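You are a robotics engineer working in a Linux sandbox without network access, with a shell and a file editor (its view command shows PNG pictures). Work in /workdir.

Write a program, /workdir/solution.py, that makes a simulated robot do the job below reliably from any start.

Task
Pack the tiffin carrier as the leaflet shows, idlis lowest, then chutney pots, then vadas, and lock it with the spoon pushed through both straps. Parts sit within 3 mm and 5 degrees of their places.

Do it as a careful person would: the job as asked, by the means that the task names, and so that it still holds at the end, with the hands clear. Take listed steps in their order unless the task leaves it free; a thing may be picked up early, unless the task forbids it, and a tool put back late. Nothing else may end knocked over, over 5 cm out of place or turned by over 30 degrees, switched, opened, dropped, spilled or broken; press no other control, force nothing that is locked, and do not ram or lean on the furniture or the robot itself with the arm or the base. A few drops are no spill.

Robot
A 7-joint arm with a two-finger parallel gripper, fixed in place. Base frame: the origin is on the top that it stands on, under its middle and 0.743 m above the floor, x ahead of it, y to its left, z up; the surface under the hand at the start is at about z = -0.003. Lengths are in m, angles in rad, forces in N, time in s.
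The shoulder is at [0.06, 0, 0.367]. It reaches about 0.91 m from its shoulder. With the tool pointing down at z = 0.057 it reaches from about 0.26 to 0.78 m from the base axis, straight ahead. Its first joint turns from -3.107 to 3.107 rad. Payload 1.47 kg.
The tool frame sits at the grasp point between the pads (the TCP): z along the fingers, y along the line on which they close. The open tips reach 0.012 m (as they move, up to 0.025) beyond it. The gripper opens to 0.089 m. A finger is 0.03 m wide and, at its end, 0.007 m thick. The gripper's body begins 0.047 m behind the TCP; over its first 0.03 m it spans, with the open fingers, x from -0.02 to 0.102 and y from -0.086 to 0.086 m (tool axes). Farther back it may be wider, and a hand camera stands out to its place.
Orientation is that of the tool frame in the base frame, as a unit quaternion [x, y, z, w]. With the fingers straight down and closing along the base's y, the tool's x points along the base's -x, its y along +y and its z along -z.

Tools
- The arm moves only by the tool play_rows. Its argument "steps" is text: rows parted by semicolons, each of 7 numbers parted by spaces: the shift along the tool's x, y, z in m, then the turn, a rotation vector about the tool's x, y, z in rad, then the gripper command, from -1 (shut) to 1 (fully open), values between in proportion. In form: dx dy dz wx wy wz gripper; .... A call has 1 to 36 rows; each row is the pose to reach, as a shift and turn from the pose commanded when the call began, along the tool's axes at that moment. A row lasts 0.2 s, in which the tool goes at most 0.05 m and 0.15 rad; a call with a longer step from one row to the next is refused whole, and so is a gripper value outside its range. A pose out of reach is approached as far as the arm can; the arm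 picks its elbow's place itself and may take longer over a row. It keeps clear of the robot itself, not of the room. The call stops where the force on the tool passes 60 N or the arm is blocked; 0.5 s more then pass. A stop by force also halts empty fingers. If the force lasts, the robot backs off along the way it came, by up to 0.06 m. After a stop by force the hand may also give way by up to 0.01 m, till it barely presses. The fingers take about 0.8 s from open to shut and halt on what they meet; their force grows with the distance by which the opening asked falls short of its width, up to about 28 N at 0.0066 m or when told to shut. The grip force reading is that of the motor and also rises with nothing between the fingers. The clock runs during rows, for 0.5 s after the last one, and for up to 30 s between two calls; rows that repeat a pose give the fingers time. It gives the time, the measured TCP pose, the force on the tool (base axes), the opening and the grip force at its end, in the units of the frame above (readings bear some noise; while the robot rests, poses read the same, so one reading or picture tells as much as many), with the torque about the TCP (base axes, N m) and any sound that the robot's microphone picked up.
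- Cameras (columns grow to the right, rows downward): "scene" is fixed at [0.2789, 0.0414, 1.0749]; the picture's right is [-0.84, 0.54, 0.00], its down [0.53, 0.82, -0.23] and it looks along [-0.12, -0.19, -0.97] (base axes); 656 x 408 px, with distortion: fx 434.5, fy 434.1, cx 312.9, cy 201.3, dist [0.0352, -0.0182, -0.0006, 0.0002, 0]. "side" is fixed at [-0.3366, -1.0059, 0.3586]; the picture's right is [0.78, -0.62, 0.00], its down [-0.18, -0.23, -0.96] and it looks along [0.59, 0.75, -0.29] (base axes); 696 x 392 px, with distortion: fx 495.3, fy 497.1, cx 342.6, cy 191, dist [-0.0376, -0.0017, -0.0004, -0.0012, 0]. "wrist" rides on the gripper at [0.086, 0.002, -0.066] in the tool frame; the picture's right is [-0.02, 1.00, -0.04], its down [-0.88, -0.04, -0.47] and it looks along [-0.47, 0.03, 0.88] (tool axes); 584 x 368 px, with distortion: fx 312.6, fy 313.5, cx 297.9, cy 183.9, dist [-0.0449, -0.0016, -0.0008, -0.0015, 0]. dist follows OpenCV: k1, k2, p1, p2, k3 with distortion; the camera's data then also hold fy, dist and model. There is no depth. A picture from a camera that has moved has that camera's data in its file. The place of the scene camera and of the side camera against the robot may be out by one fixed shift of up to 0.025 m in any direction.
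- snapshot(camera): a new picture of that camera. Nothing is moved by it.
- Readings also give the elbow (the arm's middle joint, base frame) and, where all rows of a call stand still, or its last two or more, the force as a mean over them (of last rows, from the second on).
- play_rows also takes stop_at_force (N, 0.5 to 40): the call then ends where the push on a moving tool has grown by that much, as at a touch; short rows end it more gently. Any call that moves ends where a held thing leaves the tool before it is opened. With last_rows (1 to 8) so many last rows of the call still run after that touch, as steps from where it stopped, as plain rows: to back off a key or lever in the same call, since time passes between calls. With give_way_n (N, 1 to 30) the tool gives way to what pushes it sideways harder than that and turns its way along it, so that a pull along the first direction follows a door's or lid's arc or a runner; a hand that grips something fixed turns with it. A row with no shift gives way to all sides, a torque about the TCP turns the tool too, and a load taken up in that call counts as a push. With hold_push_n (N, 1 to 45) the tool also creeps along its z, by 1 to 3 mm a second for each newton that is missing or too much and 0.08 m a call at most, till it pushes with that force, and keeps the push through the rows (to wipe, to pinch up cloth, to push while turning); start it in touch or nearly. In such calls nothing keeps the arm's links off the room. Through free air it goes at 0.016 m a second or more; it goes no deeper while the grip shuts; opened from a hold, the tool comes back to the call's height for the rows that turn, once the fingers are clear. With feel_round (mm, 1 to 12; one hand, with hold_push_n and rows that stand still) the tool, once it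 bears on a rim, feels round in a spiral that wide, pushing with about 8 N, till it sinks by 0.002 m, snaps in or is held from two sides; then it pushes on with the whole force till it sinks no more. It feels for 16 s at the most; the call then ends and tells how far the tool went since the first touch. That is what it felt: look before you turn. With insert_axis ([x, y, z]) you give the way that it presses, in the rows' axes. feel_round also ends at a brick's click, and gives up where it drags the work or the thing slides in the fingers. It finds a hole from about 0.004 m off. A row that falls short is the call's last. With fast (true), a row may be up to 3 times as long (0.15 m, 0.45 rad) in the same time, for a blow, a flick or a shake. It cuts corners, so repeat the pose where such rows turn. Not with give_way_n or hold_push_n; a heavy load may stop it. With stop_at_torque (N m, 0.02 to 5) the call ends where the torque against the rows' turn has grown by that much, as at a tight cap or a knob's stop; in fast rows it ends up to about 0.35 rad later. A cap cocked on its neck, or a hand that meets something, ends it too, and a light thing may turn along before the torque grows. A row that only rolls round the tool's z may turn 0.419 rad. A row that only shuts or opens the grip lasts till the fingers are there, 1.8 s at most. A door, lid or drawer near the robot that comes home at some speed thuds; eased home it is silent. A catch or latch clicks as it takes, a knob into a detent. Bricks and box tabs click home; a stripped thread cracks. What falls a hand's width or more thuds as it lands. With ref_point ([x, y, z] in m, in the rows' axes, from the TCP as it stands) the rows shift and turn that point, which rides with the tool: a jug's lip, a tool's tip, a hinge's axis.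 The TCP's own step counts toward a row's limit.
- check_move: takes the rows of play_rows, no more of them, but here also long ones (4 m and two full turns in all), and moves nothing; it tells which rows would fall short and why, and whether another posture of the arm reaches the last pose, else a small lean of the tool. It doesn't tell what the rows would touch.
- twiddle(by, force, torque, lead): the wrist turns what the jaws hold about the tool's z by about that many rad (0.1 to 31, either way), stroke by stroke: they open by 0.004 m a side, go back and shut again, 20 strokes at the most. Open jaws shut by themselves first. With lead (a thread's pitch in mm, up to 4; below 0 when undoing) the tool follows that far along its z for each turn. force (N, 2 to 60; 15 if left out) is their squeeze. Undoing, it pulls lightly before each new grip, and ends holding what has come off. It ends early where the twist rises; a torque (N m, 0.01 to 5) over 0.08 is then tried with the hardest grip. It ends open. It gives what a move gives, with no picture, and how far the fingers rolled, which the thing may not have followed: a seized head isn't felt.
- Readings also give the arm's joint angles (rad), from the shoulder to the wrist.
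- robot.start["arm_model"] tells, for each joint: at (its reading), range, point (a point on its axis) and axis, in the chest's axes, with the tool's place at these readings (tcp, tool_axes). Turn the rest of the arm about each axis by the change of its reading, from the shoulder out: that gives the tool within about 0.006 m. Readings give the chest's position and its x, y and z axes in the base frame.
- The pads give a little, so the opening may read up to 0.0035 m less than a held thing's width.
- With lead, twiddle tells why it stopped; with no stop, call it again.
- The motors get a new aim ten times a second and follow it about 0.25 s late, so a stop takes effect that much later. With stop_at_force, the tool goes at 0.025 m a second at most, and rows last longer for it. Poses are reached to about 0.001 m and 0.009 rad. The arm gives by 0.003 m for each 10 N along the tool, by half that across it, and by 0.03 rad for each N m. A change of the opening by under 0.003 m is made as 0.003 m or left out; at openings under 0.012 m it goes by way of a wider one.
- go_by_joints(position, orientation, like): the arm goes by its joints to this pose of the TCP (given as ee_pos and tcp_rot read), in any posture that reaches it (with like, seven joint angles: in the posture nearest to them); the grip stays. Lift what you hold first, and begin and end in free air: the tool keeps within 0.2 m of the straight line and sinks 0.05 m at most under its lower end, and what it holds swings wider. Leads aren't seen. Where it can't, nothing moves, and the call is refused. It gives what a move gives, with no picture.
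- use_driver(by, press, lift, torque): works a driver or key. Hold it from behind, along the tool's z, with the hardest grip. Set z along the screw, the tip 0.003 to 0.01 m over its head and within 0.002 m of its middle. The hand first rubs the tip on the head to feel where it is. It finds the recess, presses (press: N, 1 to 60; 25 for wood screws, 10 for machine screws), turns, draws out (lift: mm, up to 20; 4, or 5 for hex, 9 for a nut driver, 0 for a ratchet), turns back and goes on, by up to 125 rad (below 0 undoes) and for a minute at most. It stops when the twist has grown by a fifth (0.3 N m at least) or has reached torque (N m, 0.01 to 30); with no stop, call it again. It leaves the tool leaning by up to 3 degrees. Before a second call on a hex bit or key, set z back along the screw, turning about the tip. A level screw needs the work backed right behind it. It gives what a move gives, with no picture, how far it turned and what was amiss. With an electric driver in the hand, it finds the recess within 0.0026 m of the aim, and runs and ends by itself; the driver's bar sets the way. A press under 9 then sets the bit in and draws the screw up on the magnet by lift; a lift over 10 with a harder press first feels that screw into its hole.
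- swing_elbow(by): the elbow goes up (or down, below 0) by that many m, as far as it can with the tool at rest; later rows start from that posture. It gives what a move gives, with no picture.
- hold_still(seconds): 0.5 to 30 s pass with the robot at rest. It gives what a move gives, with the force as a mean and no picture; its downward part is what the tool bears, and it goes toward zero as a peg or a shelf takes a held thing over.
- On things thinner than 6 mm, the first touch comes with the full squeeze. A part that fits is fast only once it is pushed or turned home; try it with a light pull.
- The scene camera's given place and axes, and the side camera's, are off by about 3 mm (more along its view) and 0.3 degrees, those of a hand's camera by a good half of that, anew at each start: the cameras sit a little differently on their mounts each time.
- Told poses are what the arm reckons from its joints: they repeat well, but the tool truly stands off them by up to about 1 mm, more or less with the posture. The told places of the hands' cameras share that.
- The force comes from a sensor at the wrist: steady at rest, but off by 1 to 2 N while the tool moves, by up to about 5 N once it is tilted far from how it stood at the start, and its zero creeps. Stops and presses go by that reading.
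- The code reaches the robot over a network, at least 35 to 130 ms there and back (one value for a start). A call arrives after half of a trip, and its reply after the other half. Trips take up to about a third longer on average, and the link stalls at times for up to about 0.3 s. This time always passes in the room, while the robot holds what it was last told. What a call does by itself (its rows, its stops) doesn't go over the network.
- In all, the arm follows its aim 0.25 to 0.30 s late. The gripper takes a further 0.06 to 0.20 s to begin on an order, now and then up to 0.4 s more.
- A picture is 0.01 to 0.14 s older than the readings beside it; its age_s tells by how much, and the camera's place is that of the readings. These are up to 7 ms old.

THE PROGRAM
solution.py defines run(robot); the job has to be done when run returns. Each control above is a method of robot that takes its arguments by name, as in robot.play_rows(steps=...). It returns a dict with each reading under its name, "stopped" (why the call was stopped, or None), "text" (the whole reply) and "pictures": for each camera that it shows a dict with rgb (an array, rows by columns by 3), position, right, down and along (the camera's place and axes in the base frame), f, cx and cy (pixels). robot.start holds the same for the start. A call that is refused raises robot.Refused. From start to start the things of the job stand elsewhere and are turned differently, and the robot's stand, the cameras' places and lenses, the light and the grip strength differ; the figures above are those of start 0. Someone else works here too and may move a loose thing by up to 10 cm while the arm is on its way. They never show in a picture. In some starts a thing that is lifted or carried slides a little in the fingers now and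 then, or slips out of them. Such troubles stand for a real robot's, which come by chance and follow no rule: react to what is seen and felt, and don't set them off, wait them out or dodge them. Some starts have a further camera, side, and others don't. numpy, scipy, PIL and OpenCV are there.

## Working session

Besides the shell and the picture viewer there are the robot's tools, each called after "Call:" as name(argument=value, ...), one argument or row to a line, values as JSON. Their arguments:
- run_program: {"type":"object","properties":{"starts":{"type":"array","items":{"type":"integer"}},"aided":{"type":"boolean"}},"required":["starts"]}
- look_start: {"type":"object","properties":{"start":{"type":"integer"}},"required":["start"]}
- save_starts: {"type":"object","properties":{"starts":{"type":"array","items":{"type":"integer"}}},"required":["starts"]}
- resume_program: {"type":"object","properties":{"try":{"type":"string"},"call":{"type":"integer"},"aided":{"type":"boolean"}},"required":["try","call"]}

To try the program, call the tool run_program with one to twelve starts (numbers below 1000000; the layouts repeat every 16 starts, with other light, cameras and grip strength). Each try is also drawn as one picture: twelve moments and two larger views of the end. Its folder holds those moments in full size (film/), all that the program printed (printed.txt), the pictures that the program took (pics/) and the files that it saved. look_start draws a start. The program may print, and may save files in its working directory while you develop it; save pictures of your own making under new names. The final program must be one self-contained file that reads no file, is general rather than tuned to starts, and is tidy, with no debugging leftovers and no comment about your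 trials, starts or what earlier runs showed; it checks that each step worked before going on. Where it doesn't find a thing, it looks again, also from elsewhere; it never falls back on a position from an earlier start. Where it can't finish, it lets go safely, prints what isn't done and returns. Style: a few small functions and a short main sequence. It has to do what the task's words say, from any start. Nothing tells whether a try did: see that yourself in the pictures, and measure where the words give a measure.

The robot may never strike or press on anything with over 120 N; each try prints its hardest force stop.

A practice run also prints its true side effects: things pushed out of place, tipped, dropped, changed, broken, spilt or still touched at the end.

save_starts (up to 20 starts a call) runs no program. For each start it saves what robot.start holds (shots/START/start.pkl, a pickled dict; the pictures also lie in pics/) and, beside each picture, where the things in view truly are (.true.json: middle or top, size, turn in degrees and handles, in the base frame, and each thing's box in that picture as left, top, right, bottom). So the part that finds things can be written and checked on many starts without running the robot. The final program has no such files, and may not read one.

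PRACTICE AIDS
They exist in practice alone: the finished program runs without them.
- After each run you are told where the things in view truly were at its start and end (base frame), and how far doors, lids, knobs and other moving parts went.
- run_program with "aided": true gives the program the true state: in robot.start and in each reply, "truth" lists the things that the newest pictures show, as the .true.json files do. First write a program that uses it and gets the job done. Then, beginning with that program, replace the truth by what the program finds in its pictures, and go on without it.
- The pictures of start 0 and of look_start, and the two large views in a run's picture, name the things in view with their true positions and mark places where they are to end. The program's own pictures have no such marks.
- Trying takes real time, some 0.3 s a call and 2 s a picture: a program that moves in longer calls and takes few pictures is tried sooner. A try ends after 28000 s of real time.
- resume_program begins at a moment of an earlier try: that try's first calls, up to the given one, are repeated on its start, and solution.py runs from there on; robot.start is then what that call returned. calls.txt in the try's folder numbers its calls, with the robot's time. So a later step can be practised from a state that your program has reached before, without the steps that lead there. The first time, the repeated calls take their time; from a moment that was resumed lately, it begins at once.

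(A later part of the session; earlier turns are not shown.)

```bash
cd /workdir && cat src/motion.py
```

```text
"""Packs the tiffin carrier tier by tier and locks it with the spoon.

Arm moves the hand, Eyes and Bench find things with the hand's camera, and Packer takes, sets and checks each part.
"""
import contextlib
import itertools
from collections import namedtuple

import cv2
import numpy as np
from scipy.spatial.transform import Rotation

MM = 0.001
UP = np.array([0.0, 0.0, 1.0])
FLAT = np.array([1.0, 1.0, 0.0])
OPEN = 0.089
HAND, SENSOR = 0.247, 0.14  # from the TCP back to the wrist and to its force sensor
CLEAR_Z = 0.25
TRAVEL_Z = 0.33

Pose = namedtuple("Pose", "p yaw lean")


class Trouble(Exception):
    """A step did not work."""


class Lost(Trouble):
    """A thing is not where it was."""


class OutOfReach(Trouble):
    """The arm does not get to a pose."""


def unit(degrees):
    a = np.radians(degrees)
    return np.stack([np.cos(a), np.sin(a), np.zeros_like(a)], -1)


def heading(v):
    return np.degrees(np.arctan2(v[..., 1], v[..., 0]))


def wrap(degrees, period=360.0):
    return (degrees + period / 2) % period - period / 2


def span(v):
    """Horizontal length."""
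    return np.hypot(v[..., 0], v[..., 1])


def turn(yaw):
    return np.array([unit(yaw), unit(yaw + 90), UP]).T


def tool_axes(pose):
    """The hand's camera looks toward yaw; lean tips the top of the hand the same way."""
    u, c, s = unit(pose.yaw), np.cos(np.radians(pose.lean)), np.sin(np.radians(pose.lean))
    return np.array([s * UP - c * u, unit(pose.yaw + 90), -c * UP - s * u]).T


def shifted(pose, by):
    return pose._replace(p=pose.p + by)


def at_height(pose, z):
    return pose._replace(p=pose.p * FLAT + z * UP)


def between(a, b, step):
    """Poses along the straight way from a to b."""
    way, spin, tip = b.p - a.p, wrap(b.yaw - a.yaw), b.lean - a.lean
    n = int(max(np.linalg.norm(way) / step, np.hypot(spin, tip) / 7)) + 1
    return [Pose(a.p + k * way, a.yaw + k * spin, a.lean + k * tip) for k in np.arange(1, n + 1) / n]


def tip_depth(gap):
    """How far the fingertips stand beyond the TCP."""
    return np.sqrt(0.055 ** 2 - (gap / 2 - 0.009) ** 2) - 0.030


def hand_boxes(gap, shut):
    """Lower and upper corners of boxes (tool axes, y mirrored) that hold the hand between two openings."""
    g, i, t = gap / 2 / MM, shut / 2 / MM, tip_depth(shut) / MM
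    boxes = np.array([
        [-12.5, i, t - 42, 12.5, g + 7.5, t], [-15.7, i, t - 42, 15.7, g + 7.5, t - 2],  # fingers
        [-8, i, t - 42, 8, g + 14, t - 9], [-15, 0, -70, 15, g + 14, t - 39],
        [-8, 0, -70, 8, g + 20, t - 42], [-8, 0, -70, 8, g + 28, t - 49],  # links
        [-8, 0, -85, 8, g + 36, t - 56], [-8, 0, -70, 8, g + 47, t - 63],
        [-23, 0, -150, 23, 51, -47], [-29, 0, -150, 29, 38, -55], [-38, 0, -150, 38, 20, -90],  # body
        [-61, 0, -120, 0, 16, -83], [0, 0, -128, 85, 9, -85], [70, 0, -106, 115, 20, -58],  # box, stalk, camera
        [-42, 0, -330, 42, 28, -150], [-28, 0, -330, 28, 57, -152]])  # wrist
    return boxes[:, :3] * MM, boxes[:, 3:] * MM


def clearances(pose, boxes, points):
    """Least distance from the points to each box of the hand."""
    q = (points - pose.p) @ tool_axes(pose)
    q[:, 1] = abs(q[:, 1])
    q = q[(abs(q[:, 0] - 0.02) < 0.1) & (q[:, 1] < 0.1)].T
    out = [np.maximum(low[:, None] - v, v - high[:, None]) for low, high, v in zip(boxes[0].T, boxes[1].T, q)]
    return np.maximum(np.maximum(out[0], out[1]), out[2]).min(1, initial=0.02)


class Arm:
    def __init__(self, robot):
        self.robot, self.last = robot, robot.start
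        self.model = {key: np.array(value) for key, value in robot.start["arm_model"].items()}
        self.chest = np.array(robot.start["chest position"])
        self.shoulder = self.chest + self.model["point"][0]
        self.opening, self.keep_off, self.carrying, self.offset = OPEN, 0.28, False, np.zeros(3)

    @property
    def p(self):
        return self.last["ee_pos"] + self.offset

    @property
    def axes(self):
        return Rotation.from_quat(self.last["tcp_rot"]).as_matrix()

    @property
    def pose(self):
        axes = self.axes
        return Pose(self.p, heading(axes[:, 1]) - 90, np.degrees(np.arctan2(axes[2, 0], -axes[2, 2])))

    @property
    def gap(self):
        return self.last["finger_gap"]

    def squeeze(self):
        """The mean of a few readings of the grip force."""
        forces = []
        for _ in range(4):
            self.rest()
            forces.append(self.last["finger_force"])
        return np.mean(forces)

    def holding(self):
        return self.gap > 1.5 * MM and (self.last["finger_force"] > 0.7 or any(self.squeeze() > 0.2 for _ in range(3)))

    def bearing(self, p):
        return heading(p - self.shoulder)

    def stretch(self, pose):
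        """Distance from the shoulder to the wrist; the arm is straight at 0.648."""
        z = tool_axes(pose)[:, 2]
        v = pose.p - HAND * z - self.shoulder
        return np.hypot(v @ z, np.linalg.norm(v - (v @ z) * z) - 0.076)

    def twist(self, pose):
        """Angle of the last joint with the elbow up, in degrees."""
        return wrap(180 + self.bearing(pose.p - HAND * tool_axes(pose)[:, 2]) - pose.yaw)

    def bend(self, pose):
        """How far (rad) the wrist stays from straight, where the hand wobbles, on its way down to a pose."""
        z = tool_axes(pose)[:, 2]
        v = pose.p - HAND * z - self.shoulder
        out, aside, _ = z @ turn(heading(v))
        radius, heights = span(v) + 0.076 * z[2], v[2] - 0.076 * out + np.array([0, 0.1])
        d = np.hypot(radius, heights)
        forearm = np.arctan2(radius, -heights) - np.arccos(np.minimum((d * d + 0.035) / (0.703 * d), 1)) - 0.22
        return np.hypot(np.clip(0, *sorted(forearm - np.arcsin(out))), aside)

    def strain(self, pose):
        """How awkward a pose is for the arm: 0 if easy, 10 or more if hardly within reach."""
        radius = span(pose.p - HAND * tool_axes(pose)[:, 2] - self.shoulder)
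        free_twist = 80 if span(pose.p - self.shoulder) < 0.23 else 150
        stretch, twist = max(self.stretch(pose), self.stretch(shifted(pose, 0.1 * UP))), abs(self.twist(pose))
        excess = [(0.27 - radius) * 12, (0.24 - radius) * 150, (0.225 - radius) * 400, (stretch - 0.625) * 1000,
                  (twist - free_twist) / 30, (twist - 150) / 3, twist / 900, (0.25 - self.bend(pose)) * 10]
        return np.maximum(excess, 0).sum()

    def forward(self, joints):
        """The tool's place and axes, and each joint's point and axis."""
        m, rot, shift, points, axes = self.model, np.eye(3), self.chest, [], []
        turns = Rotation.from_rotvec(m["axis"] * (joints - m["at"])[:, None]).as_matrix()
        for point, axis, step in zip(m["point"], m["axis"], turns):
            points.append(rot @ point + shift)
            axes.append(rot @ axis)
            shift, rot = shift + rot @ (point - step @ point), rot @ step
        return rot @ m["tcp"] + shift, rot @ m["tool_axes"].T, np.array(points), np.array(axes)

    def solve(self, pose, elbow, joints):
        """Joint angles near the given ones for a pose, with the elbow so far to the side."""
        goal = tool_axes(pose)
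        side = unit(self.bearing(pose.p - HAND * goal[:, 2]) + 90)
        for _ in range(25):
            p, rot, points, axes = self.forward(joints)
            error = np.r_[pose.p - p, Rotation.from_matrix(goal @ rot.T).as_rotvec(),
                          elbow - (points[3] - self.shoulder) @ side if elbow else -joints[2]]
            if abs(error).max() < MM:
                break
            last = np.cross(axes, points[3] - points) @ side * (np.arange(7) < 3) if elbow else np.eye(7)[2]
            jac = np.c_[np.cross(axes, p - points), axes, last].T
            joints = joints + np.clip(jac.T @ np.linalg.solve(jac @ jac.T + 1e-4 * np.eye(7), error), -0.3, 0.3)
        return joints

    def postures(self, gate, way):
        """Joint angles at the gate, those first that leave the joints most room along the way from there."""
        seed = np.array([np.radians(self.bearing(gate.p)), 0, 0, 2, 0, 1.1, np.radians(self.twist(gate))])
        found = []
        for elbow in (0, 0.16, -0.16):
            track = [self.solve(gate, elbow, self.solve(gate, 0, seed))]
            for a, b in zip([gate] + way, way):
                for pose in between(a, b, 0.06):
                    track.append(self.solve(pose, elbow, track[-1]))
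            low, high = self.model["range"].T
            room = min(np.min(track - low), np.min(high - track), 0.3)
            found.append((abs(elbow) / 10 + 0.3 * (track[0][2] > 0.1) - room, track[0]))
        return [joints for _, joints in sorted(found, key=lambda f: f[0])]

    def rows(self, poses):
        shifts = (np.array([pose.p for pose in poses]) - self.p) @ self.axes
        turns = Rotation.from_matrix([self.axes.T @ tool_axes(pose) for pose in poses]).as_rotvec()
        rows = np.c_[shifts, turns * (abs(turns).max() > 0.006), np.full(len(poses), self.opening / OPEN * 2 - 1)]
        return ";".join(" ".join(f"{v:.5f}" for v in row) for row in rows)

    def note(self, reply):
        """Keeps a move's readings; tells whether it ended early at a touch ("touch") or for no cause ("again")."""
        self.last = reply
        why = reply["stopped"] or ""
        if "left the tool" in why:
            self.rest()
            if self.carrying and not self.holding():
                raise Lost("it slipped out of the fingers")
            return "again"
        if "as much as was asked" in why:
            return "touch"
        if why:
            raise Trouble(why)
        if any(key.startswith("out of reach") for key in reply):
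            raise OutOfReach("a pose is out of reach")

    def move(self, goal, step=0.025, **options):
        """Goes in a straight line; tells whether a touch ended it."""
        for _ in range(20):
            poses = between(self.pose, goal, step)
            ended = self.note(self.robot.play_rows(steps=self.rows(poses[:36]), **options))
            if ended == "touch" or not ended and len(poses) <= 36:
                return bool(ended)
        raise Trouble("the arm does not get there")

    def ease(self, goal, force, step=0.002):
        """Goes slowly, and on after a passing touch; returns how far from the goal it was held up."""
        left = [np.inf]
        while self.move(goal, step, stop_at_force=force):
            left.append(np.linalg.norm(goal.p - self.p))
            if left[-1] < MM or left[-2] - left[-1] < 0.004:
                return left[-1]
        return 0.0

    def torque(self):
        """The torque about the wrist's sensor, which reads much steadier than the force."""
        return self.last["moment"] + np.cross(SENSOR * self.axes[:, 2], self.last["force"])

    def sink(self, depth, felt):
        """Sinks in small steps till something is felt; tells whether it is."""
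        for _ in range(round(depth / 0.0007)):
            if felt():
                return True
            self.move(shifted(self.pose, -0.0007 * UP))
        return False

    def drag(self, by, free):
        """Goes level by so much, while the hand bears down with about 2 N more than its free reading."""
        way, left = by * FLAT / span(by), span(by)
        for _ in range(30):
            push, start = self.rest()[2] - free, self.p
            self.move(shifted(self.pose, ((push > 0.5) * way + np.clip((push - 2) / 4, -0.6, 0.7) * UP) * MM))
            left -= (push > 0.5) * (self.p - start) @ way
            if left < 0.4 * MM:
                return

    def climb(self, z):
        """Goes straight up; where the arm is folded too tightly for that, the hand leans away from the shoulder."""
        for _ in range(6):
            with contextlib.suppress(OutOfReach):
                return self.move(at_height(self.pose, z))
            (p, yaw, lean), out = self.pose, unit(self.bearing(self.p))
            self.move(Pose(p + 2 * MM * (out - UP), yaw, lean + 4 * out @ unit(yaw)))
        raise OutOfReach("the hand does not get up")

    def gate(self, pose, farther=0.0):
        """A pose high over the table from which the given one is reached."""
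        out, lack = unit(self.bearing(pose.p)), self.keep_off + farther - span(pose.p - self.shoulder)
        pose = shifted(at_height(pose, max(pose.p[2], TRAVEL_Z)), max(lack, 0) * out)
        while self.stretch(pose) > 0.61:
            pose = shifted(pose, -0.01 * out)
        return pose

    def travel(self, goal, *then):
        """Goes high over the table to the goal, in a posture that also reaches the poses after it."""
        if self.p[2] < CLEAR_Z and span(self.p - self.shoulder) < 0.28:
            self.climb(CLEAR_Z)
        way = [goal]
        if goal.p[2] < CLEAR_Z and span(goal.p - self.shoulder) < 0.28:
            way.insert(0, at_height(goal, CLEAR_Z))
        if not any(self.cross(way + list(then), farther) for farther in (0, 0.08)):
            raise OutOfReach("the way is out of reach")
        for pose in way:
            if np.linalg.norm(pose.p - self.p) > 0.003:
                self.move(pose)

    def cross(self, way, farther):
        """Goes to the gate of a way; farther out, the elbow has more room. Tells whether the way is then in reach."""
        start, gate = self.gate(self.pose, farther), self.gate(way[0], farther)
        with contextlib.suppress(OutOfReach):
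            if np.linalg.norm(start.p - self.p) > 0.01:
                self.move(start)
            if any(self.swing(gate, joints) and self.reaches(way) for joints in self.postures(gate, way)):
                return True
            if farther:
                self.circle(gate)
                return self.reaches(way)
        return False

    def circle(self, goal):
        """Goes round the shoulder by rows, without winding the last joint past its stop."""
        here = self.pose
        bearings, radii = self.bearing(np.array([here.p, goal.p])), span(np.array([here.p, goal.p]) - self.shoulder)
        sweep = wrap(bearings[1] - bearings[0])
        spin = sweep + self.twist(here) - self.twist(goal)
        spin += wrap(goal.yaw - here.yaw - spin)
        for k in np.arange(1, 7) / 6:
            p = self.shoulder + (radii[0] + k * (radii[1] - radii[0])) * unit(bearings[0] + k * sweep)
            pose = Pose(p, here.yaw + k * spin, here.lean + k * (goal.lean - here.lean))
            self.move(at_height(pose, goal.p[2]))

    def reaches(self, way):
        poses = [q for a, b in zip([self.pose] + way, way) for q in between(a, b, 0.025)]
        return "would fall short" not in self.robot.check_move(steps=self.rows(poses[:36]))

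    def swing(self, pose, joints):
        """Goes by the joints; tells whether there was a way."""
        try:
            for _ in range(5):
                if not self.note(self.robot.go_by_joints(
                        position=pose.p.tolist(), like=joints.tolist(),
                        orientation=Rotation.from_matrix(tool_axes(pose)).as_quat().tolist())):
                    return True
        except self.robot.Refused:
            pass
        return False

    def grip(self, opening):
        self.opening = opening
        self.last = self.robot.play_rows(steps=f"0 0 0 0 0 0 {opening / OPEN * 2 - 1:.5f}")

    def rest(self, seconds=0.5):
        """Stands still; returns the mean force."""
        self.last = self.robot.hold_still(seconds=seconds)
        return np.array(self.last.get("mean force", self.last["force"]))
```

```bash
cd /workdir && cat src/bench.py src/shapes.py
```

```text
COUNTS = {"pot": 3, "vada": 3, "tin": 3, "frame": 1, "lid": 1, "handle": 1, "spoon": 1, "idli": 4}
TRAY_FLOOR = 4 * MM
PLATE = np.vstack([box(-147, 147, 180, z, 40, 50)[:, :3] + [0, 39, 0] for z in (50, 65, 85, 100)]) * MM
STAND = np.vstack([PLATE] + [ring(80, z, 24, x=60)[:, :3] * MM for z in range(100, 450, 25)])


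def off_plate(points):
    return points - np.clip(points, PLATE.min(0), PLATE.max(0))


class Bench(Eyes):
    """Where everything on the table is."""

    def __init__(self, arm):
        super().__init__(arm)
        self.table, self.trays, self.carrier = 0.0, [], Thing("frame", UP)
        self.packed = self.carrier.parts

    @property
    def frame(self):
        return self.all("frame")[0]

    def middle(self, *kinds):
        return np.mean([thing.p for thing in self.all(*kinds)], 0) * FLAT + self.table * UP

    def tray_near(self, p):
        """The middle and the rims of the nearest tray."""
        middles = [sum(rim.axes[:, 0] * (rim.axes[:, 0] @ rim.p) for rim in rims) / 2 for rims in self.trays]
        return min(zip(middles, self.trays), key=lambda tray: span(tray[0] - p))

    def perches(self, spoon):
        """The spoon as it would lie across each rim of its tray, with the bowl free outside."""
        middle, rims = self.tray_near(spoon.p)
        perches = [Thing("spoon", self.place(rim, [30, self.local(rim, middle)[1], 2.5])) for rim in rims]
        for perch, rim in zip(perches, rims):
            perch.axes = rim.axes @ Rotation.from_euler("y", -3, degrees=True).as_matrix()
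        return perches

    def missing(self):
        return [kind for kind, count in COUNTS.items() if len(self.all(kind)) < count]

    def add(self, kinds, views, centre, radius):
        """Adds what is missing of these kinds and shows in the views."""
        for kind in kinds:
            if kind in self.missing():
                self.things += self.find(kind, views, centre + 2 * MM * UP, radius, COUNTS[kind] - len(self.all(kind)))

    def guess_sizes(self, views, centre):
        """A first guess at the scale and at the table's height, by the likeliest round things."""
        things, scores = self.search("base", views, centre, 0.55, keep=3), {}
        for kind in ("pot", "vada", "tin"):
            things += self.search(kind, views, centre + TRAY_FLOOR * UP, 0.55, keep=3)
        for self.scale, z in itertools.product(np.arange(0.92, 1.09, 0.02) * MM, np.arange(-16, 17, 2) * MM):
            scores[self.scale, z] = sum(self.match(thing, views, square(0.018, 1.5 * MM, (z,))).max() for thing in things)
        self.scale, self.table = max(scores, key=scores.get)

    def calibrate(self, views):
        for _ in range(2):
            self.fit(self.all(*COUNTS), views, (5, 5, 0, 2), calibrate=True)
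        if self.all("pot", "tin"):
            self.table = np.median([thing.p[2] for thing in self.all("pot", "tin")]) - TRAY_FLOOR

    def survey(self):
        """Looks from above where the scene camera points, then above the trays, then round about."""
        camera = self.arm.robot.start["pictures"]["scene"]
        aim = camera["position"] - np.multiply(camera["along"], camera["position"][2] / camera["along"][2])
        self.arm.grip(OPEN)
        views = self.look_round(aim)
        self.find_mount(views)
        self.guess_sizes(views, aim)
        spots = []
        for kinds in (("pot", "vada"), ("tin", "frame")):
            self.add(kinds, views, aim + self.table * UP, 0.55)
            spots.append(self.middle(kinds[0]) if self.all(kinds[0]) else 2 * aim - np.mean([aim] + spots, 0))
            views += self.look_round(spots[-1])
            self.calibrate(views)
        self.take_stock(views, aim + self.table * UP)
        for spot in spots + [aim]:
            if self.missing():
                views += self.look_round(spot - 0.12 * unit(self.arm.bearing(aim)))
                self.take_stock(views, aim + self.table * UP)
        if self.missing():
            raise Trouble("not found: " + ", ".join(self.missing()))

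    def take_stock(self, views, centre):
        self.things = []
        self.add(("pot", "vada", "tin", "frame"), views, centre, 0.55)
        self.calibrate(views)
        if self.all("frame") and self.all("pot") and self.all("tin"):
            food, tins = self.middle("pot", "vada"), self.middle("tin")
            self.things += self.search("leaflet", views, self.middle("frame"), 0.3, 0.01, np.arange(0, 360, 3.0))
            self.add(("spoon",), views, food + 2 * MM * UP, 0.28)
            self.add(("lid",), views, tins, 0.22)
            self.add(COUNTS, views, centre, 0.55)
            self.calibrate(views)
            self.trays = [self.find_tray(views, p) for p in (food, tins)]
            for thing in self.things:
                self.settle(thing)

    def obstacles(self, near, skip):
        """Points on all that the hand could touch near a place."""
        gone = self.all("spoon") if skip.kind == "spoon" else [skip]
        others = [thing for thing in self.things if thing not in gone or thing.kind == "frame"]
        points = [STAND] + [self.place(thing, SHAPES[thing.kind].body) for thing in others]
        for rims in self.trays:
            along = np.vstack([self.place(rim, SHAPES["rim"].body) for rim in rims])
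            points.append(along[np.all([self.local(rim, along)[:, 0] < 1 for rim in rims], 0)])
        if skip.kind == "spoon":
            points.append([p + (self.ground(p) - 2 * MM) * UP for p in near * FLAT + square(0.03, 0.006)])
        points = np.vstack(points)
        return points[span(points - near) < 0.07 + 3 * np.maximum(points[:, 2] - near[2], 0) + 0.06 * (skip.kind == "tin")]

    def ground(self, p):
        """Height of the tray's floor or of the table under a point."""
        on_tray = any(all(self.local(rim, p)[0] < 0 for rim in rims) for rims in self.trays)
        return self.table + TRAY_FLOOR * on_tray

    def settle(self, thing):
        """Takes the known height of the ground for a thing that stands on it."""
        if -7 < (thing.p[2] - self.ground(thing.p)) / MM < (7 if thing.kind == "spoon" else 3) and thing.tilt < 1.5:
            thing.p = thing.p * FLAT + self.ground(thing.p) * UP

    def track(self, thing, views, shifts, least, spins=(0,), hinge=None):
        """Follows a thing that should be about where it was, or turned round a hinge; tells whether it is."""
        p, axes, scores = thing.p, thing.axes, []
        was = self.match(thing, views[-1:])[0]  #DBG
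        pivot, axis = hinge or (p, UP)
        turns = Rotation.from_rotvec(np.outer(spins, axis), degrees=True).as_matrix()
        for by, change in zip(spins, turns):
            thing.put(pivot + change @ (p - pivot), change @ axes)
            scores.append(self.match(thing, views, shifts) - 0.08 * ramp(span(shifts), 0, 0.007) - min(abs(by), 4) / 100)
        spin, shift = divmod(np.argmax(scores), len(shifts))
        thing.put(pivot + turns[spin] @ (p - pivot) + shifts[shift], turns[spin] @ axes)
        self.fit([thing], views, (3, 3 * shifts[:, 2].any(), 3 * bool(hinge), 0 if thing.kind in ROUND else 2))
        thing.score = self.match(thing, views[-1:])[0]
        found = thing.score > least * TELLS[thing.kind][3]
        log('track' if found else 'LOST', thing, 'by', np.round((thing.p - p) / MM, 1), true_of(thing), 'was%.2f' % was, '+%d' % len(thing.parts))  #DBG
        if not found:
            thing.put(p, axes)
        return found

    def carrier_shows(self, view):
        """Whether the frame, with all that is in it, plainly stands where it stood."""
        log('shows %.2f' % self.match(self.carrier, [view], square(MM, MM / 2)).max(), true_of(self.frame))  #DBG
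        return self.match(self.carrier, [view], square(MM, MM / 2)).max() > 0.19

    def track_carrier(self, views, spin=20):
        """Follows the frame with all that is in it; while it is open, also the frame and the top tin by themselves."""
        self.carrier.p, self.carrier.axes = self.frame.p, self.frame.axes
        found = self.track(self.carrier, views, square(0.012), 0.6, spins=range(-spin, spin + 1, 2))
        if found and self.all("lid")[0] not in self.packed:
            self.track(self.frame, views, square(0.002, MM / 2), 0.65, spins=np.arange(-2, 2.1, 0.5))
            for tin in self.top_tin():
                self.track(tin, views, square(0.003), 1.0)
        return found

    def top_tin(self):
        return [thing for thing in self.packed if thing.kind == "tin"][-1:]

    def find_carrier(self):
        """Looks round for the frame with all that is in it."""
        views, carrier, shifts = self.look_round(self.frame.p), self.carrier, square(0.12, 0.003)
        carrier.put(carrier.p + shifts[self.match(carrier, views, shifts).argmax()], carrier.axes)
        self.track_carrier(views, 88)
        log('find_carrier', carrier, true_of(carrier))  #DBG

    def target(self, kind, place):
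        """Where a thing's foot is to end; food goes half of the way with its tin."""
        play = sum((tin.p - self.frame.p) * FLAT for tin in self.top_tin() if kind in FOOD)
        return self.place(self.frame, place) + play / 2

    def find_packed(self, kind, views, goal):
        """A thing of this kind that lies in the carrier at the goal's height and is not yet known, as a list."""
        if kind == "idli":
            idli = Thing(kind, self.frame.p * FLAT + goal * UP)
            return [idli] * any(self.fit_crease(idli, view, square(0.04)) for view in views)
        if kind == "lid" and any(self.match(vada, views)[0] > 0.3 for vada in self.all("vada")):
            return []
        return self.find(kind, views, goal, 0.045)

    def find_again(self, thing, hand, goal):
        """Looks round above where a thing was, where the hand was and where it belongs, till it is found."""
        self.things.remove(thing)
        for ease, spot in itertools.product((1, 0.85), (thing.p, hand, goal, self.tray_near(hand)[0])):
            views = self.look_round(spot)
            found = self.find_packed(thing.kind, views, goal) if span(spot - goal) < 0.12 else []
            for height in (2, -4, -10) if thing.kind == "spoon" else (2,):
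                found += self.find(thing.kind, views, spot * FLAT + (self.table + height * MM) * UP, 0.22, 1, ease)
            for spoon in found if thing.kind == "spoon" else ():
                shifts = square(0.002, MM, np.arange(-4, 5, 2) * MM)
                self.track(spoon, views, shifts, 0, range(-8, 9), (spoon.p, spoon.axes[:, 1]))
            log('find_again', found)  #DBG
            if found:
                best = max(found, key=lambda other: self.match(other, views)[0])
                thing.put(best.p, best.axes)
                self.settle(thing)
                return self.things.append(thing)
        raise Lost(f"the {thing.kind} is not to be found")


# Shapes are in nominal millimetres from the middle of a thing's foot; the true scale is measured.
# An edge is a set of rows: point, direction, the half widths of its rounding, and the side it is seen from.
BOTH, NEAR, FAR = 0, 1, -1
BINS = 12
RED, BROWN, PALE, DARK, LIGHT, GREEN, HOLE, PRINT = range(BINS, BINS + 8)
Shape = namedtuple("Shape", "edges patches body")


def ring(r, z, n=48, side=BOTH, rounding=(0, 0), x=0, squash=1.0):
    out, along = unit(np.arange(n) * 360 / n), unit(np.arange(n) * 360 / n + 90) * [1, squash, 1]
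    return np.c_[r * out * [1, squash, 1] + [x, 0, z], along / span(along)[:, None], np.tile([*rounding, side], (n, 1))]


def line(a, b, n, side=BOTH, rounding=(0, 0)):
    way = np.subtract(b, a)
    return np.c_[a + (np.arange(n)[:, None] + 0.5) / n * way,
                 np.tile([*way / np.linalg.norm(way), *rounding, side], (n, 1))]


def box(x0, x1, y, z, nx, ny, side=BOTH):
    corners = [(x0, -y, z), (x1, -y, z), (x1, y, z), (x0, y, z), (x0, -y, z)]
    return np.vstack([line(a, b, n, side) for a, b, n in zip(corners, corners[1:], (nx, ny, nx, ny))])


def twice(*edges):
    """The edges and their copies half a turn round."""
    edges = np.vstack(edges)
    return np.vstack([edges, edges * [-1, -1, 1, -1, -1, 1, 1, 1, 1]])


def open_fingers(grow):
    """Their outline as the hand's camera sees it, in the tool's axes."""
    tip, far, side = 11.7 + 1.5 * grow, -15.3 - 1.5 * grow, 51.9 + grow
    one = np.vstack([line((-10, 44.8, tip), (10, 44.8, tip), 10), line((far, 44.8, 5), (far, 44.8, -17), 8),
                     line((15.3, side, 6), (15.3, side, -3), 8), line((14.1, 47, tip), (14.1, 50, tip), 6)])
    return np.vstack([one, one * [1, -1, 1, 1, -1, 1, 1, 1, 1]])


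def shape(edges, patches=(), body=()):
    patches = [np.c_[edge[:, :3], np.full(len(edge), colour)] for colour, edge in patches]
    return Shape(np.vstack(edges), np.vstack([np.zeros((0, 4)), *patches]), np.vstack(body or edges)[:, :3])


BASE = np.vstack([ring(67.3, 3.5), ring(61.2, 8.5, 32), ring(58, 4.5, 32, FAR)])
BOWL = ring(24, 14, 40, squash=17 / 24)
GRIP = twice(line((-34, 0, 42), (34, 0, 42), 12, rounding=(7, 7)), line((36, -5, 44), (36, 5, 44), 3))
FOOD = ("idli", "vada", "pot")
ROUND = {"tin": (60, 46), "lid": (62, 9), "idli": (21, 17), "vada": (23, 16), "pot": (23, 30)}
SHAPES = {
    "tin": shape([ring(62.1, 45, rounding=(0.2, 1)), ring(59.4, 45.7, 24),
                  ring(59.2, 6.6, 32, FAR), ring(61.5, 6.7, 32, NEAR)],
                 body=[ring(r, z, 100) for r in (58.5, 62) for z in (46, 34, 22)]),
    "lid": shape([ring(62.1, 6.7, 64, rounding=(0.2, 1.1)), ring(15, 27, 24)], body=[ring(62, 9, 100), ring(14, 28, 24)]),
    "base": shape([BASE], [(GREEN, ring(73, 0, 12))]),
    "frame": shape([BASE, twice(*[line((x, y, 20), (x, y, 169), 10) for x in (64.5, 67.5) for y in (-11, 11)],
                                *[line((x, -5, z), (x, 5, z), 4) for x in (64.5, 67.5) for z in (157, 175)])],
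                   body=[twice(*[line((x, y, 0), (x, y, 178), 30) for x in (64.5, 67.5) for y in (-11, 0, 11)]),
                         ring(67, 4, 80), ring(61, 10, 80)]),
    "idli": shape([ring(14.4, 10, 32, rounding=(6.7, 7.5))], [(PALE, ring(11, 18, 10))],
                  [ring(21, 10, 36), ring(20.5, 13.3, 36), ring(18, 16.5, 24), ring(10, 19.5, 12)]),
    "vada": shape([ring(14, 10, 32, rounding=(10, 10))], [(BROWN, ring(15, 19, 12)), (HOLE, ring(1, 14, 6))],
                  [ring(24, 10, 36), ring(22.5, 15, 36), ring(16, 20, 24)]),
    "pot": shape([ring(22.5, 26.2, 32, rounding=(0.2, 3.7))], [(RED, ring(15, 30, 12)), (RED, ring(2, 30, 6))],
                 [ring(23, z, 36) for z in (30, 20, 10)] + [ring(12, 30, 16)]),
    "handle": shape([box(-74, 74, 16.25, 3, 14, 5), twice(box(63.2, 68.8, 12.3, 4, 1, 4)), GRIP],
                    [(DARK, line((-33, 0, 42), (33, 0, 42), 15))],
                    [box(-74, 74, 16, 4, 30, 8), box(-42, 42, 7, 47, 20, 3), box(-52, 52, 9, 25, 20, 4)]),
    "spoon": shape([BOWL, line((-180, -4.5, 13), (-25, -4.5, 13), 24),
                    line((-25, 4.5, 13), (-180, 4.5, 13), 24)],
                   body=[BOWL, box(-189, -23, 4.5, 15, 40, 2)]),
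    "bowl": shape([BOWL]),
    "grip": shape([GRIP], [(DARK, line((-33, 0, 42), (33, 0, 42), 16))]),
    "fingers": shape([open_fingers(0)], [(DARK, open_fingers(-0.8)), (LIGHT, open_fingers(0.8))]),
    "rim": shape([line((x, -100, 12), (x, 100, 12), 20) for x in (0, -4)],
                 [(GREEN, line((12, -100, 0), (12, 100, 0), 10)), (PALE, line((-8, -100, 6), (-8, 100, 6), 10))],
                 [line((x, -250, 13), (x, 250, 13), 100) for x in (4, -1, -7)]),
    "leaflet": shape([line((0, -200, 2), (0, 200, 2), 20)],
                     [(GREEN, line((-12, -215, 0), (-12, 215, 0), 20))] +
                     [(GREEN, line((0, y, 0), (40, y, 0), 10)) for y in (-240, 240)] +
                     [(PRINT, line((z / 2, -215, z), (z / 2, 215, z), 20)) for z in (8, 60, 120)],
                     [line((z / 2 - 5, -240, z), (z / 2 - 5, 240, z), 30) for z in range(0, 300, 15)] +
                     [line((120, -600, z), (120, 600, z), 40) for z in range(0, 600, 30)]),
}
ANY = np.zeros(1)
TELLS = {  # the part to look for, its turns, the turns of the whole, the least score
    "pot": ("pot", ANY, ANY, 0.45), "vada": ("vada", ANY, ANY, 0.48), "idli": ("idli", ANY, ANY, 0.52),
    "tin": ("tin", ANY, ANY, 0.22), "lid": ("lid", ANY, ANY, 0.27),
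    "frame": ("base", ANY, np.arange(0, 180, 2.0), 0.3),
    "handle": ("grip", np.arange(0, 180, 10.0), np.arange(0, 180, 2.0), 0.3),
    "spoon": ("bowl", np.arange(0, 180, 20.0), np.arange(0, 360, 1.5), 0.33)}


class Thing:
    def __init__(self, kind, p, yaw=0.0, score=0.0):
        self.kind, self.p, self.axes, self.score = kind, np.array(p, float), turn(yaw), score
        self.parts = []

    def put(self, p, axes):
        """Sets its place, and takes its parts along."""
        change = Rotation.from_matrix(axes @ self.axes.T).as_matrix()
        for part in self.parts:
            part.put(p + change @ (part.p - self.p), change @ part.axes)
        self.p, self.axes = p, axes

    @property
    def yaw(self):
        return heading(self.axes[:, 0])

    @property
    def tilt(self):
        return np.degrees(np.arccos(min(self.axes[2, 2], 1)))
```

```bash
cd /workdir && cat src/vision.py; cat rs fin sp lg; ls runs | tail -30
```

```text
def ramp(value, low, high):
    return np.clip((value - low) / (high - low), 0, 1)


def sample(image, pixels):
    pixels = pixels.astype(np.float32)
    return cv2.remap(image, pixels[..., 0], pixels[..., 1], cv2.INTER_LINEAR, borderMode=cv2.BORDER_REPLICATE)


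def balance(rgb):
    """Gains that undo the light's colour cast, from a picture that mostly shows the green table."""
    red, green, _ = cv2.split(cv2.blur(np.float32(rgb) + 10, (5, 5)))
    return np.clip(0.79 / np.percentile(red / green, 22), 0.75, 1.2), 1, 1


class View:
    """A picture without its distortion, with maps of its edges by direction and of its colours."""

    def __init__(self, picture, arm, mount, gains):
        self.lens = np.array([[picture["f"], 0, picture["cx"]],
                              [0, picture.get("fy", picture["f"]), picture["cy"]], [0, 0, 1]])
        height, width = picture["rgb"].shape[:2]
        dist = np.array(picture.get("dist", np.zeros(5)), float)
        maps = cv2.initUndistortRectifyMap(self.lens, dist, None, self.lens, (width, height), cv2.CV_32FC1)
        rgb = cv2.remap(np.asarray(picture["rgb"], np.uint8), *maps, cv2.INTER_CUBIC, borderMode=cv2.BORDER_REPLICATE)
        self.rgb = cv2.GaussianBlur(rgb.astype(np.float32), (0, 0), 0.7)
        self.tone = np.sqrt(self.rgb + 10)
        u, _, v = np.linalg.svd([picture["right"], picture["down"], picture["along"]])
        self.told = np.array(picture["position"]), u @ v
        self.tcp, self.tool = arm.p, arm.axes
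        self.remount(mount)
        self.clear = np.pad(np.ones((height - 6, width - 6), np.uint8), 3)
        self.mask_hand(arm)
        self.maps = (np.concatenate([self.edge_maps(), self.colour_maps(gains)]) * 100).astype(np.int8)

    def remount(self, mount):
        """Corrects the told place and axes by a shift and a turn along the tool's axes."""
        self.p = self.told[0] + self.tool @ mount[:3]
        self.matrix = self.lens @ Rotation.from_rotvec(self.tool @ mount[3:]).apply(self.told[1])

    def project(self, points):
        q = (points - self.p) @ self.matrix.T
        return q[..., :2] / np.maximum(q[..., 2:], MM)

    def mask_hand(self, arm):
        for low, high in list(zip(*hand_boxes(arm.gap, arm.gap)))[:7]:
            corners = np.array(list(itertools.product(*zip(np.maximum(low, [-1, arm.gap / 2, -1]) - MM, high + MM))))
            for mirror in ([1, 1, 1], [1, -1, 1]):
                hull = cv2.convexHull(self.project(arm.p + corners * mirror @ self.tool.T).astype(np.int32))
                cv2.fillConvexPoly(self.clear, hull, 0)

    def edge_maps(self):
        gx, gy = (cv2.Scharr(self.tone, cv2.CV_32F, i, 1 - i, scale=1 / 32) for i in (1, 0))
        a, b = (gx * gx - gy * gy).sum(2), (2 * gx * gy).sum(2)
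        size = np.sqrt(np.hypot(a, b))
        ridge = size / np.hypot(cv2.dilate(size, np.ones((3, 3))), 2.5 * np.median(size) + 0.01)
        normal = np.arctan2(b, a) / 2
        fits = [np.sin(normal - np.float32(k * np.pi / BINS)) ** 2 for k in range(BINS)]
        return [ridge ** 2 * ((fit * fit) ** 2 - 0.27) / 0.73 for fit in fits]

    def colour_maps(self, gains):
        r, g, b = cv2.split((self.rgb + 10) * np.float32(gains))
        top, warm = np.maximum(np.maximum(r, g), b), (r - g) / (r + g)
        vivid = 1 - np.minimum(np.minimum(r, g), b) / top
        light = top / np.median(top)
        pale = ramp(vivid, 0.5, 0.35) * ramp(warm, -0.09, -0.04) * ramp(light, 0.5, 1.2)
        return [ramp(warm, 0.22, 0.36),
                ramp(warm, 0.08, 0.15) * ramp(warm, 0.48, 0.33) * ramp((g - b) / r, 0.03, 0.15),
                pale,
                ramp(light, 0.85, 0.6) * ramp(vivid, 0.4, 0.25),
                ramp(light, 0.55, 0.75),
                ramp(warm, -0.03, -0.07),
                ramp(r / cv2.dilate(r, np.ones((15, 15))), 0.85, 0.6) * ramp(warm, -0.15, 0),
                ramp(cv2.erode(r, np.ones((25, 25))) / r, 0.9, 0.7) * pale]

    def cells(self, x, y):
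        """Flat indices of pixels; those outside fall on the masked border."""
        height, width = self.clear.shape
        return np.clip(y + 0.5, 0, height - 1).astype(np.int32) * width + np.clip(x + 0.5, 0, width - 1).astype(np.int32)

    def shows(self, p, margin=0.0):
        x, y, z = self.matrix @ (p - self.p)
        height, width = self.clear.shape
        pad = 1.5 * margin * self.lens[0, 0]
        return z > 0.02 and -pad < x < width * z + pad and -pad < y < height * z + pad

    def misfit(self, points, way, reach):
        """For outline points: how many pixels off the nearest edge lies, pixels per metre of shift, and a weight."""
        normal, pixels = way[:, ::-1] * [-1, 1], self.project(points)
        steps = np.arange(-reach - 1, reach + 1.01, 0.25)
        across = pixels[:, None] + steps[:, None] * normal[:, None]
        profile = sum(sample(self.tone, across + k * way[:, None]) for k in (-1.5, 0, 1.5)) / 3
        slope = cv2.GaussianBlur(np.linalg.norm(profile[:, 4:] - profile[:, :-4], axis=2), (5, 1), 1.2)
        before, mid, after, steps = slope[:, 1:-3], slope[:, 2:-2], slope[:, 3:-1], steps[4:-4]
        peaks = mid * (mid >= before) * (mid > after)
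        best = np.argmax(np.sqrt(peaks) * np.exp(-0.7 * (steps / reach) ** 2), 1)
        strength = peaks[np.arange(len(best)), best]
        rates = np.stack([((self.project(points + d) - pixels) * normal).sum(1) for d in np.eye(3) * 1e-5], 1) / 1e-5
        return steps[best], rates, ramp(strength, 0.08, 0.4) * self.clear.take(self.cells(*pixels.T))


def robust_step(jacobian, errors, weights, offset, spread):
    """The change that best explains pixel errors, for unknowns that are offset from a guess of known spread."""
    step = np.zeros(len(spread))
    for width in (2.0, 1.0, 0.7, 0.5):
        weighted = jacobian.T * weights / (1 + ((errors - jacobian @ step) / width) ** 2)
        step = np.linalg.solve(weighted @ jacobian + np.diag(spread ** -2.0), weighted @ errors - offset / spread ** 2)
    return step


def square(half, step=MM, heights=(0,)):
    ticks = np.arange(-round(half / step), round(half / step) + 1) * step
    return np.array(list(itertools.product(ticks, ticks, heights)))


class Eyes:
    """Finds things by laying their shapes over the hand camera's pictures."""

    def __init__(self, arm):
        self.arm, self.scale, self.mount, self.gains, self.things = arm, MM, np.zeros(6), None, []

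    def all(self, *kinds):
        return [thing for thing in self.things if thing.kind in kinds]

    def look(self):
        self.arm.rest()
        picture = self.arm.robot.snapshot(camera="wrist")["pictures"]["wrist"]
        self.gains = self.gains or balance(picture["rgb"])
        return View(picture, self.arm, self.mount, self.gains)

    def look_round(self, p):
        """Three pictures from high above a point."""
        views = []
        for side, back, lean in ((80, 0.06, 0), (180, 0.0, 20), (280, 0.06, 0)):
            yaw = self.arm.bearing(p) + side
            with contextlib.suppress(Trouble):
                self.arm.travel(self.arm.gate(Pose(p - back * unit(yaw), yaw, lean)))
                views.append(self.look())
        return views

    def place(self, thing, points):
        return thing.p + np.asarray(points) * (MM if thing.kind in ("leaflet", "fingers") else self.scale) @ thing.axes.T

    def local(self, thing, points):
        return (points - thing.p) @ thing.axes / self.scale

    def hidden(self, points, thing, view):
        """Which of a thing's points lie behind other round things or behind the handle."""
        hidden = np.zeros(len(points), bool)
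        for other in self.all("handle", *ROUND):
            if other is thing or span(other.p - thing.p) > 0.25:
                continue
            q, eye = self.local(other, points), self.local(other, view.p)
            radius, height = ROUND.get(other.kind, (0, 42))
            for z in (6, height / 2, height):
                crossing = q + (eye - q) * (z - q[:, 2:]) / (eye[2] - q[:, 2:])
                if other.kind == "handle":
                    behind = np.all(abs(crossing[:, :2]) < (50, 9), 1)
                else:
                    behind = (span(crossing) < radius) != ((span(q) < radius) & (q[:, 2] > 3))
                hidden |= behind & (q[:, 2] < z)
        return hidden

    def outline(self, thing, view):
        """The points of a thing's edges that face the camera, and their directions in the picture."""
        if thing.parts:
            return map(np.vstack, zip(*[self.outline(part, view) for part in thing.parts if part.kind not in FOOD]))
        edges = SHAPES[thing.kind].edges
        points, along, up = self.place(thing, edges[:, :3]), edges[:, 3:6] @ thing.axes.T, thing.axes[:, 2]
        out = np.cross(along, up)
        facing, above = ((view.p - points) * out).sum(1), (view.p - points) @ up
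        a, b = edges[:, 6:8].T * self.scale
        graze = np.arctan2(-b * facing, a * above)
        points = points + (a * np.cos(graze))[:, None] * out + (b * np.sin(graze))[:, None] * up
        shown = (edges[:, 8] == BOTH) | (edges[:, 8] * facing > 0.08 * above)
        if thing in self.things:
            shown &= ~self.hidden(points, thing, view)
        points, along = points[shown], along[shown]
        way = view.project(points + along * MM / 10) - view.project(points)
        return points, way / (span(way)[:, None] + 1e-12)

    def match(self, thing, views, shifts=np.zeros((1, 3))):
        """How well the pictures show the thing at each shift, from 0 to about 1."""
        edges, patches, _ = SHAPES[thing.kind]
        found, seen = np.zeros((2, len(shifts)))
        for view in views:
            points, way = self.outline(thing, view)
            layers = np.r_[np.round(heading(way) / 180 * BINS) % BINS, patches[:, 3]].astype(np.int32)
            points = np.vstack([points, self.place(thing, patches[:, :3])])
            x, y, z = map(np.add.outer, np.float32(view.matrix @ shifts.T), np.float32(view.matrix @ (points - view.p).T))
            z = np.maximum(z, 1e-6)
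            cells = view.cells(x / z, y / z)
            clear = view.clear.take(cells) | (thing.kind == "fingers")
            found += (view.maps.take(cells + layers * view.clear.size) * clear).sum(1) / 100
            seen += clear.sum(1)
        return found / (seen + 0.15 * (len(edges) + len(patches)))

    def fit(self, things, views, spread, reaches=(3, 2, 1.5), calibrate=False):
        """Fits things to the edges, and with calibrate the camera's mount and the scale, too.

        The spread tells how far they may shift (mm, level and up) and turn (degrees, tilt and yaw)."""
        own = np.repeat(np.r_[np.multiply(spread[:2], MM), np.radians(spread[2:])], [2, 1, 2, 1])
        shared = np.repeat([0.3 * MM, 0.02 * MM, 0.004, 0.05], [2, 1, 3, 1]) * calibrate
        spread = np.r_[shared, np.tile(own, len(things))] + 1e-8
        offset = np.zeros(len(spread))
        for reach in reaches:
            rows = [np.zeros((0, len(spread) + 2))]
            for (k, thing), view in itertools.product(enumerate(things), views):
                points, way = self.outline(thing, view)
                if view.clear.take(view.cells(*view.project(points).T)).any():
                    errors, rates, weights = view.misfit(points, way, reach)
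                    rows.append(np.c_[-rates @ view.tool, np.cross(rates, points - view.p) @ view.tool,
                                      ((points - thing.p) * rates).sum(1),
                                      np.kron(np.eye(len(things))[k], np.c_[rates, np.cross(points - thing.p, rates)]),
                                      errors, weights])
            rows = np.vstack(rows)
            step = robust_step(rows[:, :-2], rows[:, -2], rows[:, -1], offset, spread)
            offset += step
            for thing, own in zip(things, step[7:].reshape(-1, 6)):
                thing.put(thing.p + own[:3], Rotation.from_rotvec(own[3:]).as_matrix() @ thing.axes)
            if calibrate:
                self.mount, self.scale = self.mount + step[:6], self.scale * (1 + step[6])
                for view in views:
                    view.remount(self.mount)
        for thing in things:
            thing.score = self.match(thing, views)[0]

    def fit_crease(self, thing, view, shifts):
        """Centres a pale thing on pale ground by the dark crease round it; tells whether there is one."""
        for other in self.all(thing.kind):
            shifts = shifts[(span(thing.p + shifts - other.p) > 0.02) | (other is thing)]
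        (points, way), tone = self.outline(thing, view), view.tone.sum(2)
        pixels, normal = view.project(points + shifts[:, None]), way[:, ::-1] * [-1, 1]
        tones = np.array([sample(tone, pixels + k * normal) for k in np.linspace(-3.75, 3.75, 6)])
        share = ramp((tones[0] + tones[5]) / (tones[2] + tones[3]), 1, 1.01).mean(1)
        bends = np.diff(tones[1:5], 2, axis=0)
        best = np.argmax(share * np.sqrt(np.hypot(np.maximum(bends.mean(0), 0), 0.7 * (bends[1] - bends[0]))).sum(1))
        found = share[best] > 0.88
        thing.p = thing.p + found * shifts[best]
        log('crease %.2f' % share[best], thing, true_of(thing))  #DBG
        return found

    def search(self, kind, views, centre, radius, step=0.003, yaws=(0.0,), keep=1, apart=0.03):
        """The likeliest places, well apart, for a thing of this kind within a radius of the centre."""
        shifts, found = square(min(radius, 15 * step), step), []
        for tile in centre + square(radius, 31 * step):
            showing = [view for view in views if view.shows(tile, 25 * step)]
            for yaw in yaws if showing and span(tile - centre) < radius + 15 * step else ():
                scores = self.match(Thing(kind, tile, yaw), showing, shifts)
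                for _ in range(min(keep, 3)):
                    best = scores.argmax()
                    found.append(Thing(kind, tile + shifts[best], yaw, scores[best]))
                    scores = scores * (span(shifts - shifts[best]) > apart)
        return best_apart(found, keep, apart)

    def covers(self, thing, p):
        """Whether a known thing takes up this place."""
        q = self.local(thing, p)
        if thing.kind in ROUND:
            return span(q) < ROUND[thing.kind][0] + 8 and -8 < q[2] < (4 if thing.kind == "tin" else 12)
        return q[0] > 0 and abs(q[1]) < 300 if thing.kind == "leaflet" else thing.kind == "spoon" and span(q) < 25

    def find(self, kind, views, centre, radius, count=1, ease=1.0):
        """Up to so many things of a kind that are not yet known: first by a telling part, then by the whole shape."""
        part, coarse, fine, least = TELLS[kind]
        found, (keep, apart) = [], (60, 0.012) if kind == "spoon" else (count + 24, 0.03)
        for guess in self.search(part, views, centre, radius, yaws=coarse, keep=keep, apart=apart):
            if not any(self.covers(other, guess.p) for other in self.things):
                found += self.search(kind, views, guess.p, 0.004, 0.002, fine)
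        for thing in found:
            self.fit([thing], views, (5, 3, 0, 5))
            thing.score = min(thing.score, 1.5 * self.match(Thing(part, thing.p, thing.yaw), views)[0])
        least *= min(ease, 1.12 - len(views) / 75)  # chance matches fade with more views
        return best_apart([thing for thing in found if thing.score > least], count, 0.03)

    def find_mount(self, views):
        """Measures where the camera sits by the outline of the open fingers."""
        shifts = np.array(list(itertools.product(np.arange(-7, 7.1, 0.5) * MM, repeat=3)))
        scores, fingers = 0, Thing("fingers", UP)
        for view in views:
            fingers.p, fingers.axes = view.tcp, view.tool
            scores = scores + self.match(fingers, [view], shifts @ view.tool.T)
        self.mount[:3] -= shifts[np.argsort(scores)[-8:]].mean(0)
        for view in views:
            view.remount(self.mount)

    def find_tray(self, views, centre):
        """The four rims of the tray round a point."""
        trays, steps = [], np.arange(0.04, 0.26, 0.001)[:, None]
        for yaws in np.arange(90)[:, None] + [0.0, 90, 180, 270]:
            scores = [self.match(Thing("rim", centre, yaw), views, steps * unit(yaw)) for yaw in yaws]
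            trays.append([Thing("rim", centre + steps[s.argmax()] * unit(yaw), yaw, s.max())
                          for s, yaw in zip(scores, yaws)])
        return max(trays, key=lambda rims: sum(rim.score for rim in rims))


def best_apart(things, keep, apart):
    kept = []
    for thing in sorted(things, key=lambda t: -t.score):
        if len(kept) < keep and all(span(thing.p - other.p) > apart for other in kept):
            kept.append(thing)
    return kept
#!/usr/bin/env python3
import sys,glob,re
for d in sorted(glob.glob(f'/workdir/runs/{sys.argv[1]}*'),key=lambda s:int(s.split('start')[1])):
    out=[]
    for l in open(d+'/log.txt'):
        g=re.match(r'RESULT (\w+) seen \[.*?\] (\S+)(?: TRUE \[.*?\] (\S+))?',l)
        if g: out.append(g[1][0]+g[2]+('/'+g[3] if g[3] else ''))
        if l.startswith('TROUBLE'): out.append('!')
        if l.startswith('SLID'): out.append('~')
        if l.startswith('NUDGE'): out.append('>')
    print(d.split('start')[1]+':',' '.join(out))
#!/usr/bin/env python3
# fin RUN: true errors of all parts at the last aided picture
import sys,glob,pickle,numpy as np,re
L=(("idli",33,(45,135,225,315)),("pot",31,(30,150,270)),("vada",31,(30,150,270)))
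u=lambda a:np.array([np.cos(np.radians(a)),np.sin(np.radians(a)),0])
for d in sorted(glob.glob(f'/workdir/runs/{sys.argv[1]}*'),key=lambda s:int(s.split('start')[1])):
    T=None
    for f in sorted(glob.glob(d+'/s[0-9]*.pkl'))[::-1]:
        T=pickle.load(open(f,'rb'))['truth']
        if T and any('frame' in q['name'] for q in T): break
    if not T: continue
    F=[q for q in T if 'frame' in q['name']][0]; s=F['size'][2]/175; o=np.array([*F['centre'][:2],F['foot_top_z'][0]]); best=None
    for y in (F['yaw'],F['yaw']+180):
        P=[]
        for i,(k,r,A) in enumerate(L): P+=[('tin',np.array([0,0,4+40*i]))]+[(k,r*u(a+y)+[0,0,10+40*i]) for a in A]
        P+=[('lid',np.array([0,0,124])),('handle',np.array([0,0,152]))]; R=[]
        for k,p in P:
            c=[(np.linalg.norm(np.array(q['centre'])-[0,0,q['size'][2]/2]-o-p*s)*1000,q['tilt']) for q in T if q['name'].endswith(k)]
            R.append((k[0],*min(c,default=(99,0))))
        if not best or sum(r[1] for r in R)<sum(r[1] for r in best): best=R
    print(d.split('start')[1]+':',*['%s%.1f%s'%(k,e,'t%d'%t if t>1 else '') if e<60 else k+'-' for k,e,t in best])
#!/usr/bin/env python3
import sys,glob,re
for d in sorted(glob.glob(f'/workdir/runs/{sys.argv[1]}*'),key=lambda s:int(s.split('start')[1])):
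    out=[];on=False
    for l in open(d+'/log.txt') if glob.glob(d+'/log.txt') else []:
        if l.startswith('PLAN spoon'): on=True; out.append('P'+re.search(r' c(\S+)',l)[1])
        if not on: continue
        if l.startswith('DROOP'): out.append('d'+l.split()[1])
        if l.startswith('PUSH'):
            v=[float(x) for x in re.findall(r'-?\d+\.?\d*',l)]; b=int(v[0]); y=v[2]-25*v[6]; z=v[3]+25*v[5]
            if min(v[1],-v[5]/.14)>=1 or "STOP" in l: out.append('X%d(%.1f)'%(b,v[1]))
            elif max(abs(y),abs(z))>1.1: out.append(str(b)+('y%+.0f'%y)*(abs(y)>1.1)+('z%+.0f'%z)*(abs(z)>1.1))
        g=re.match(r'RESULT (\w+) seen \[(.*?)\]',l)
        if g: out.append('['+' '.join(g[2].split()[:2])+']')
        if l.startswith('TROUBLE'): out.append('!')
        if l.startswith('SLID'): out.append('~')
        if l.startswith('LOST'): out.append('?')
    print(d.split('start')[1]+':',' '.join(out))
#!/bin/bash
# lg run from to: the log between call numbers, compact (Q=1 keeps joints, M=1 moments, H=1 holds)
f=$(ls -d /workdir/runs/$1*|head -1)/log.txt
awk -v a=$2 -v b=$3 '{if(match($0,/^   #[0-9]+/)) k=substr($0,5)+0; if(k>=a&&k<=b)print}' $f | grep -v -E "check_move every|squeeze|${H:+XXX} hold t" | sed -E "s/; the commanded pose is now the measured one//; s/${M:+XXX} M \[[^]]*\]//; s/${Q:+XXX} q \[[^]]*\]//; s/ t[0-9]+ / /; s/ r-?0\.[0-4]//; s/ tilt0//; s/ t0\.0//; s/stopped in row ([0-9]+).*as much as was asked.*/TOUCH\1/; s/stop_at=/@/; s/ +/ /g; s/\[ /[/g; s/ \]/]/g" | cut -c1-${W:-170}
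051_start131
051_start132
051_start133
052_start128
053_start125
054_start134
054_start135
054_start136
054_start137
054_start141
054_start144
054_start145
054_start146
054_start147
054_start148
054_start149
054_start163
055_start144
056_start138
056_start139
056_start140
056_start142
056_start143
056_start153
056_start160
056_start161
056_start162
056_start165
056_start176
056_start179
```

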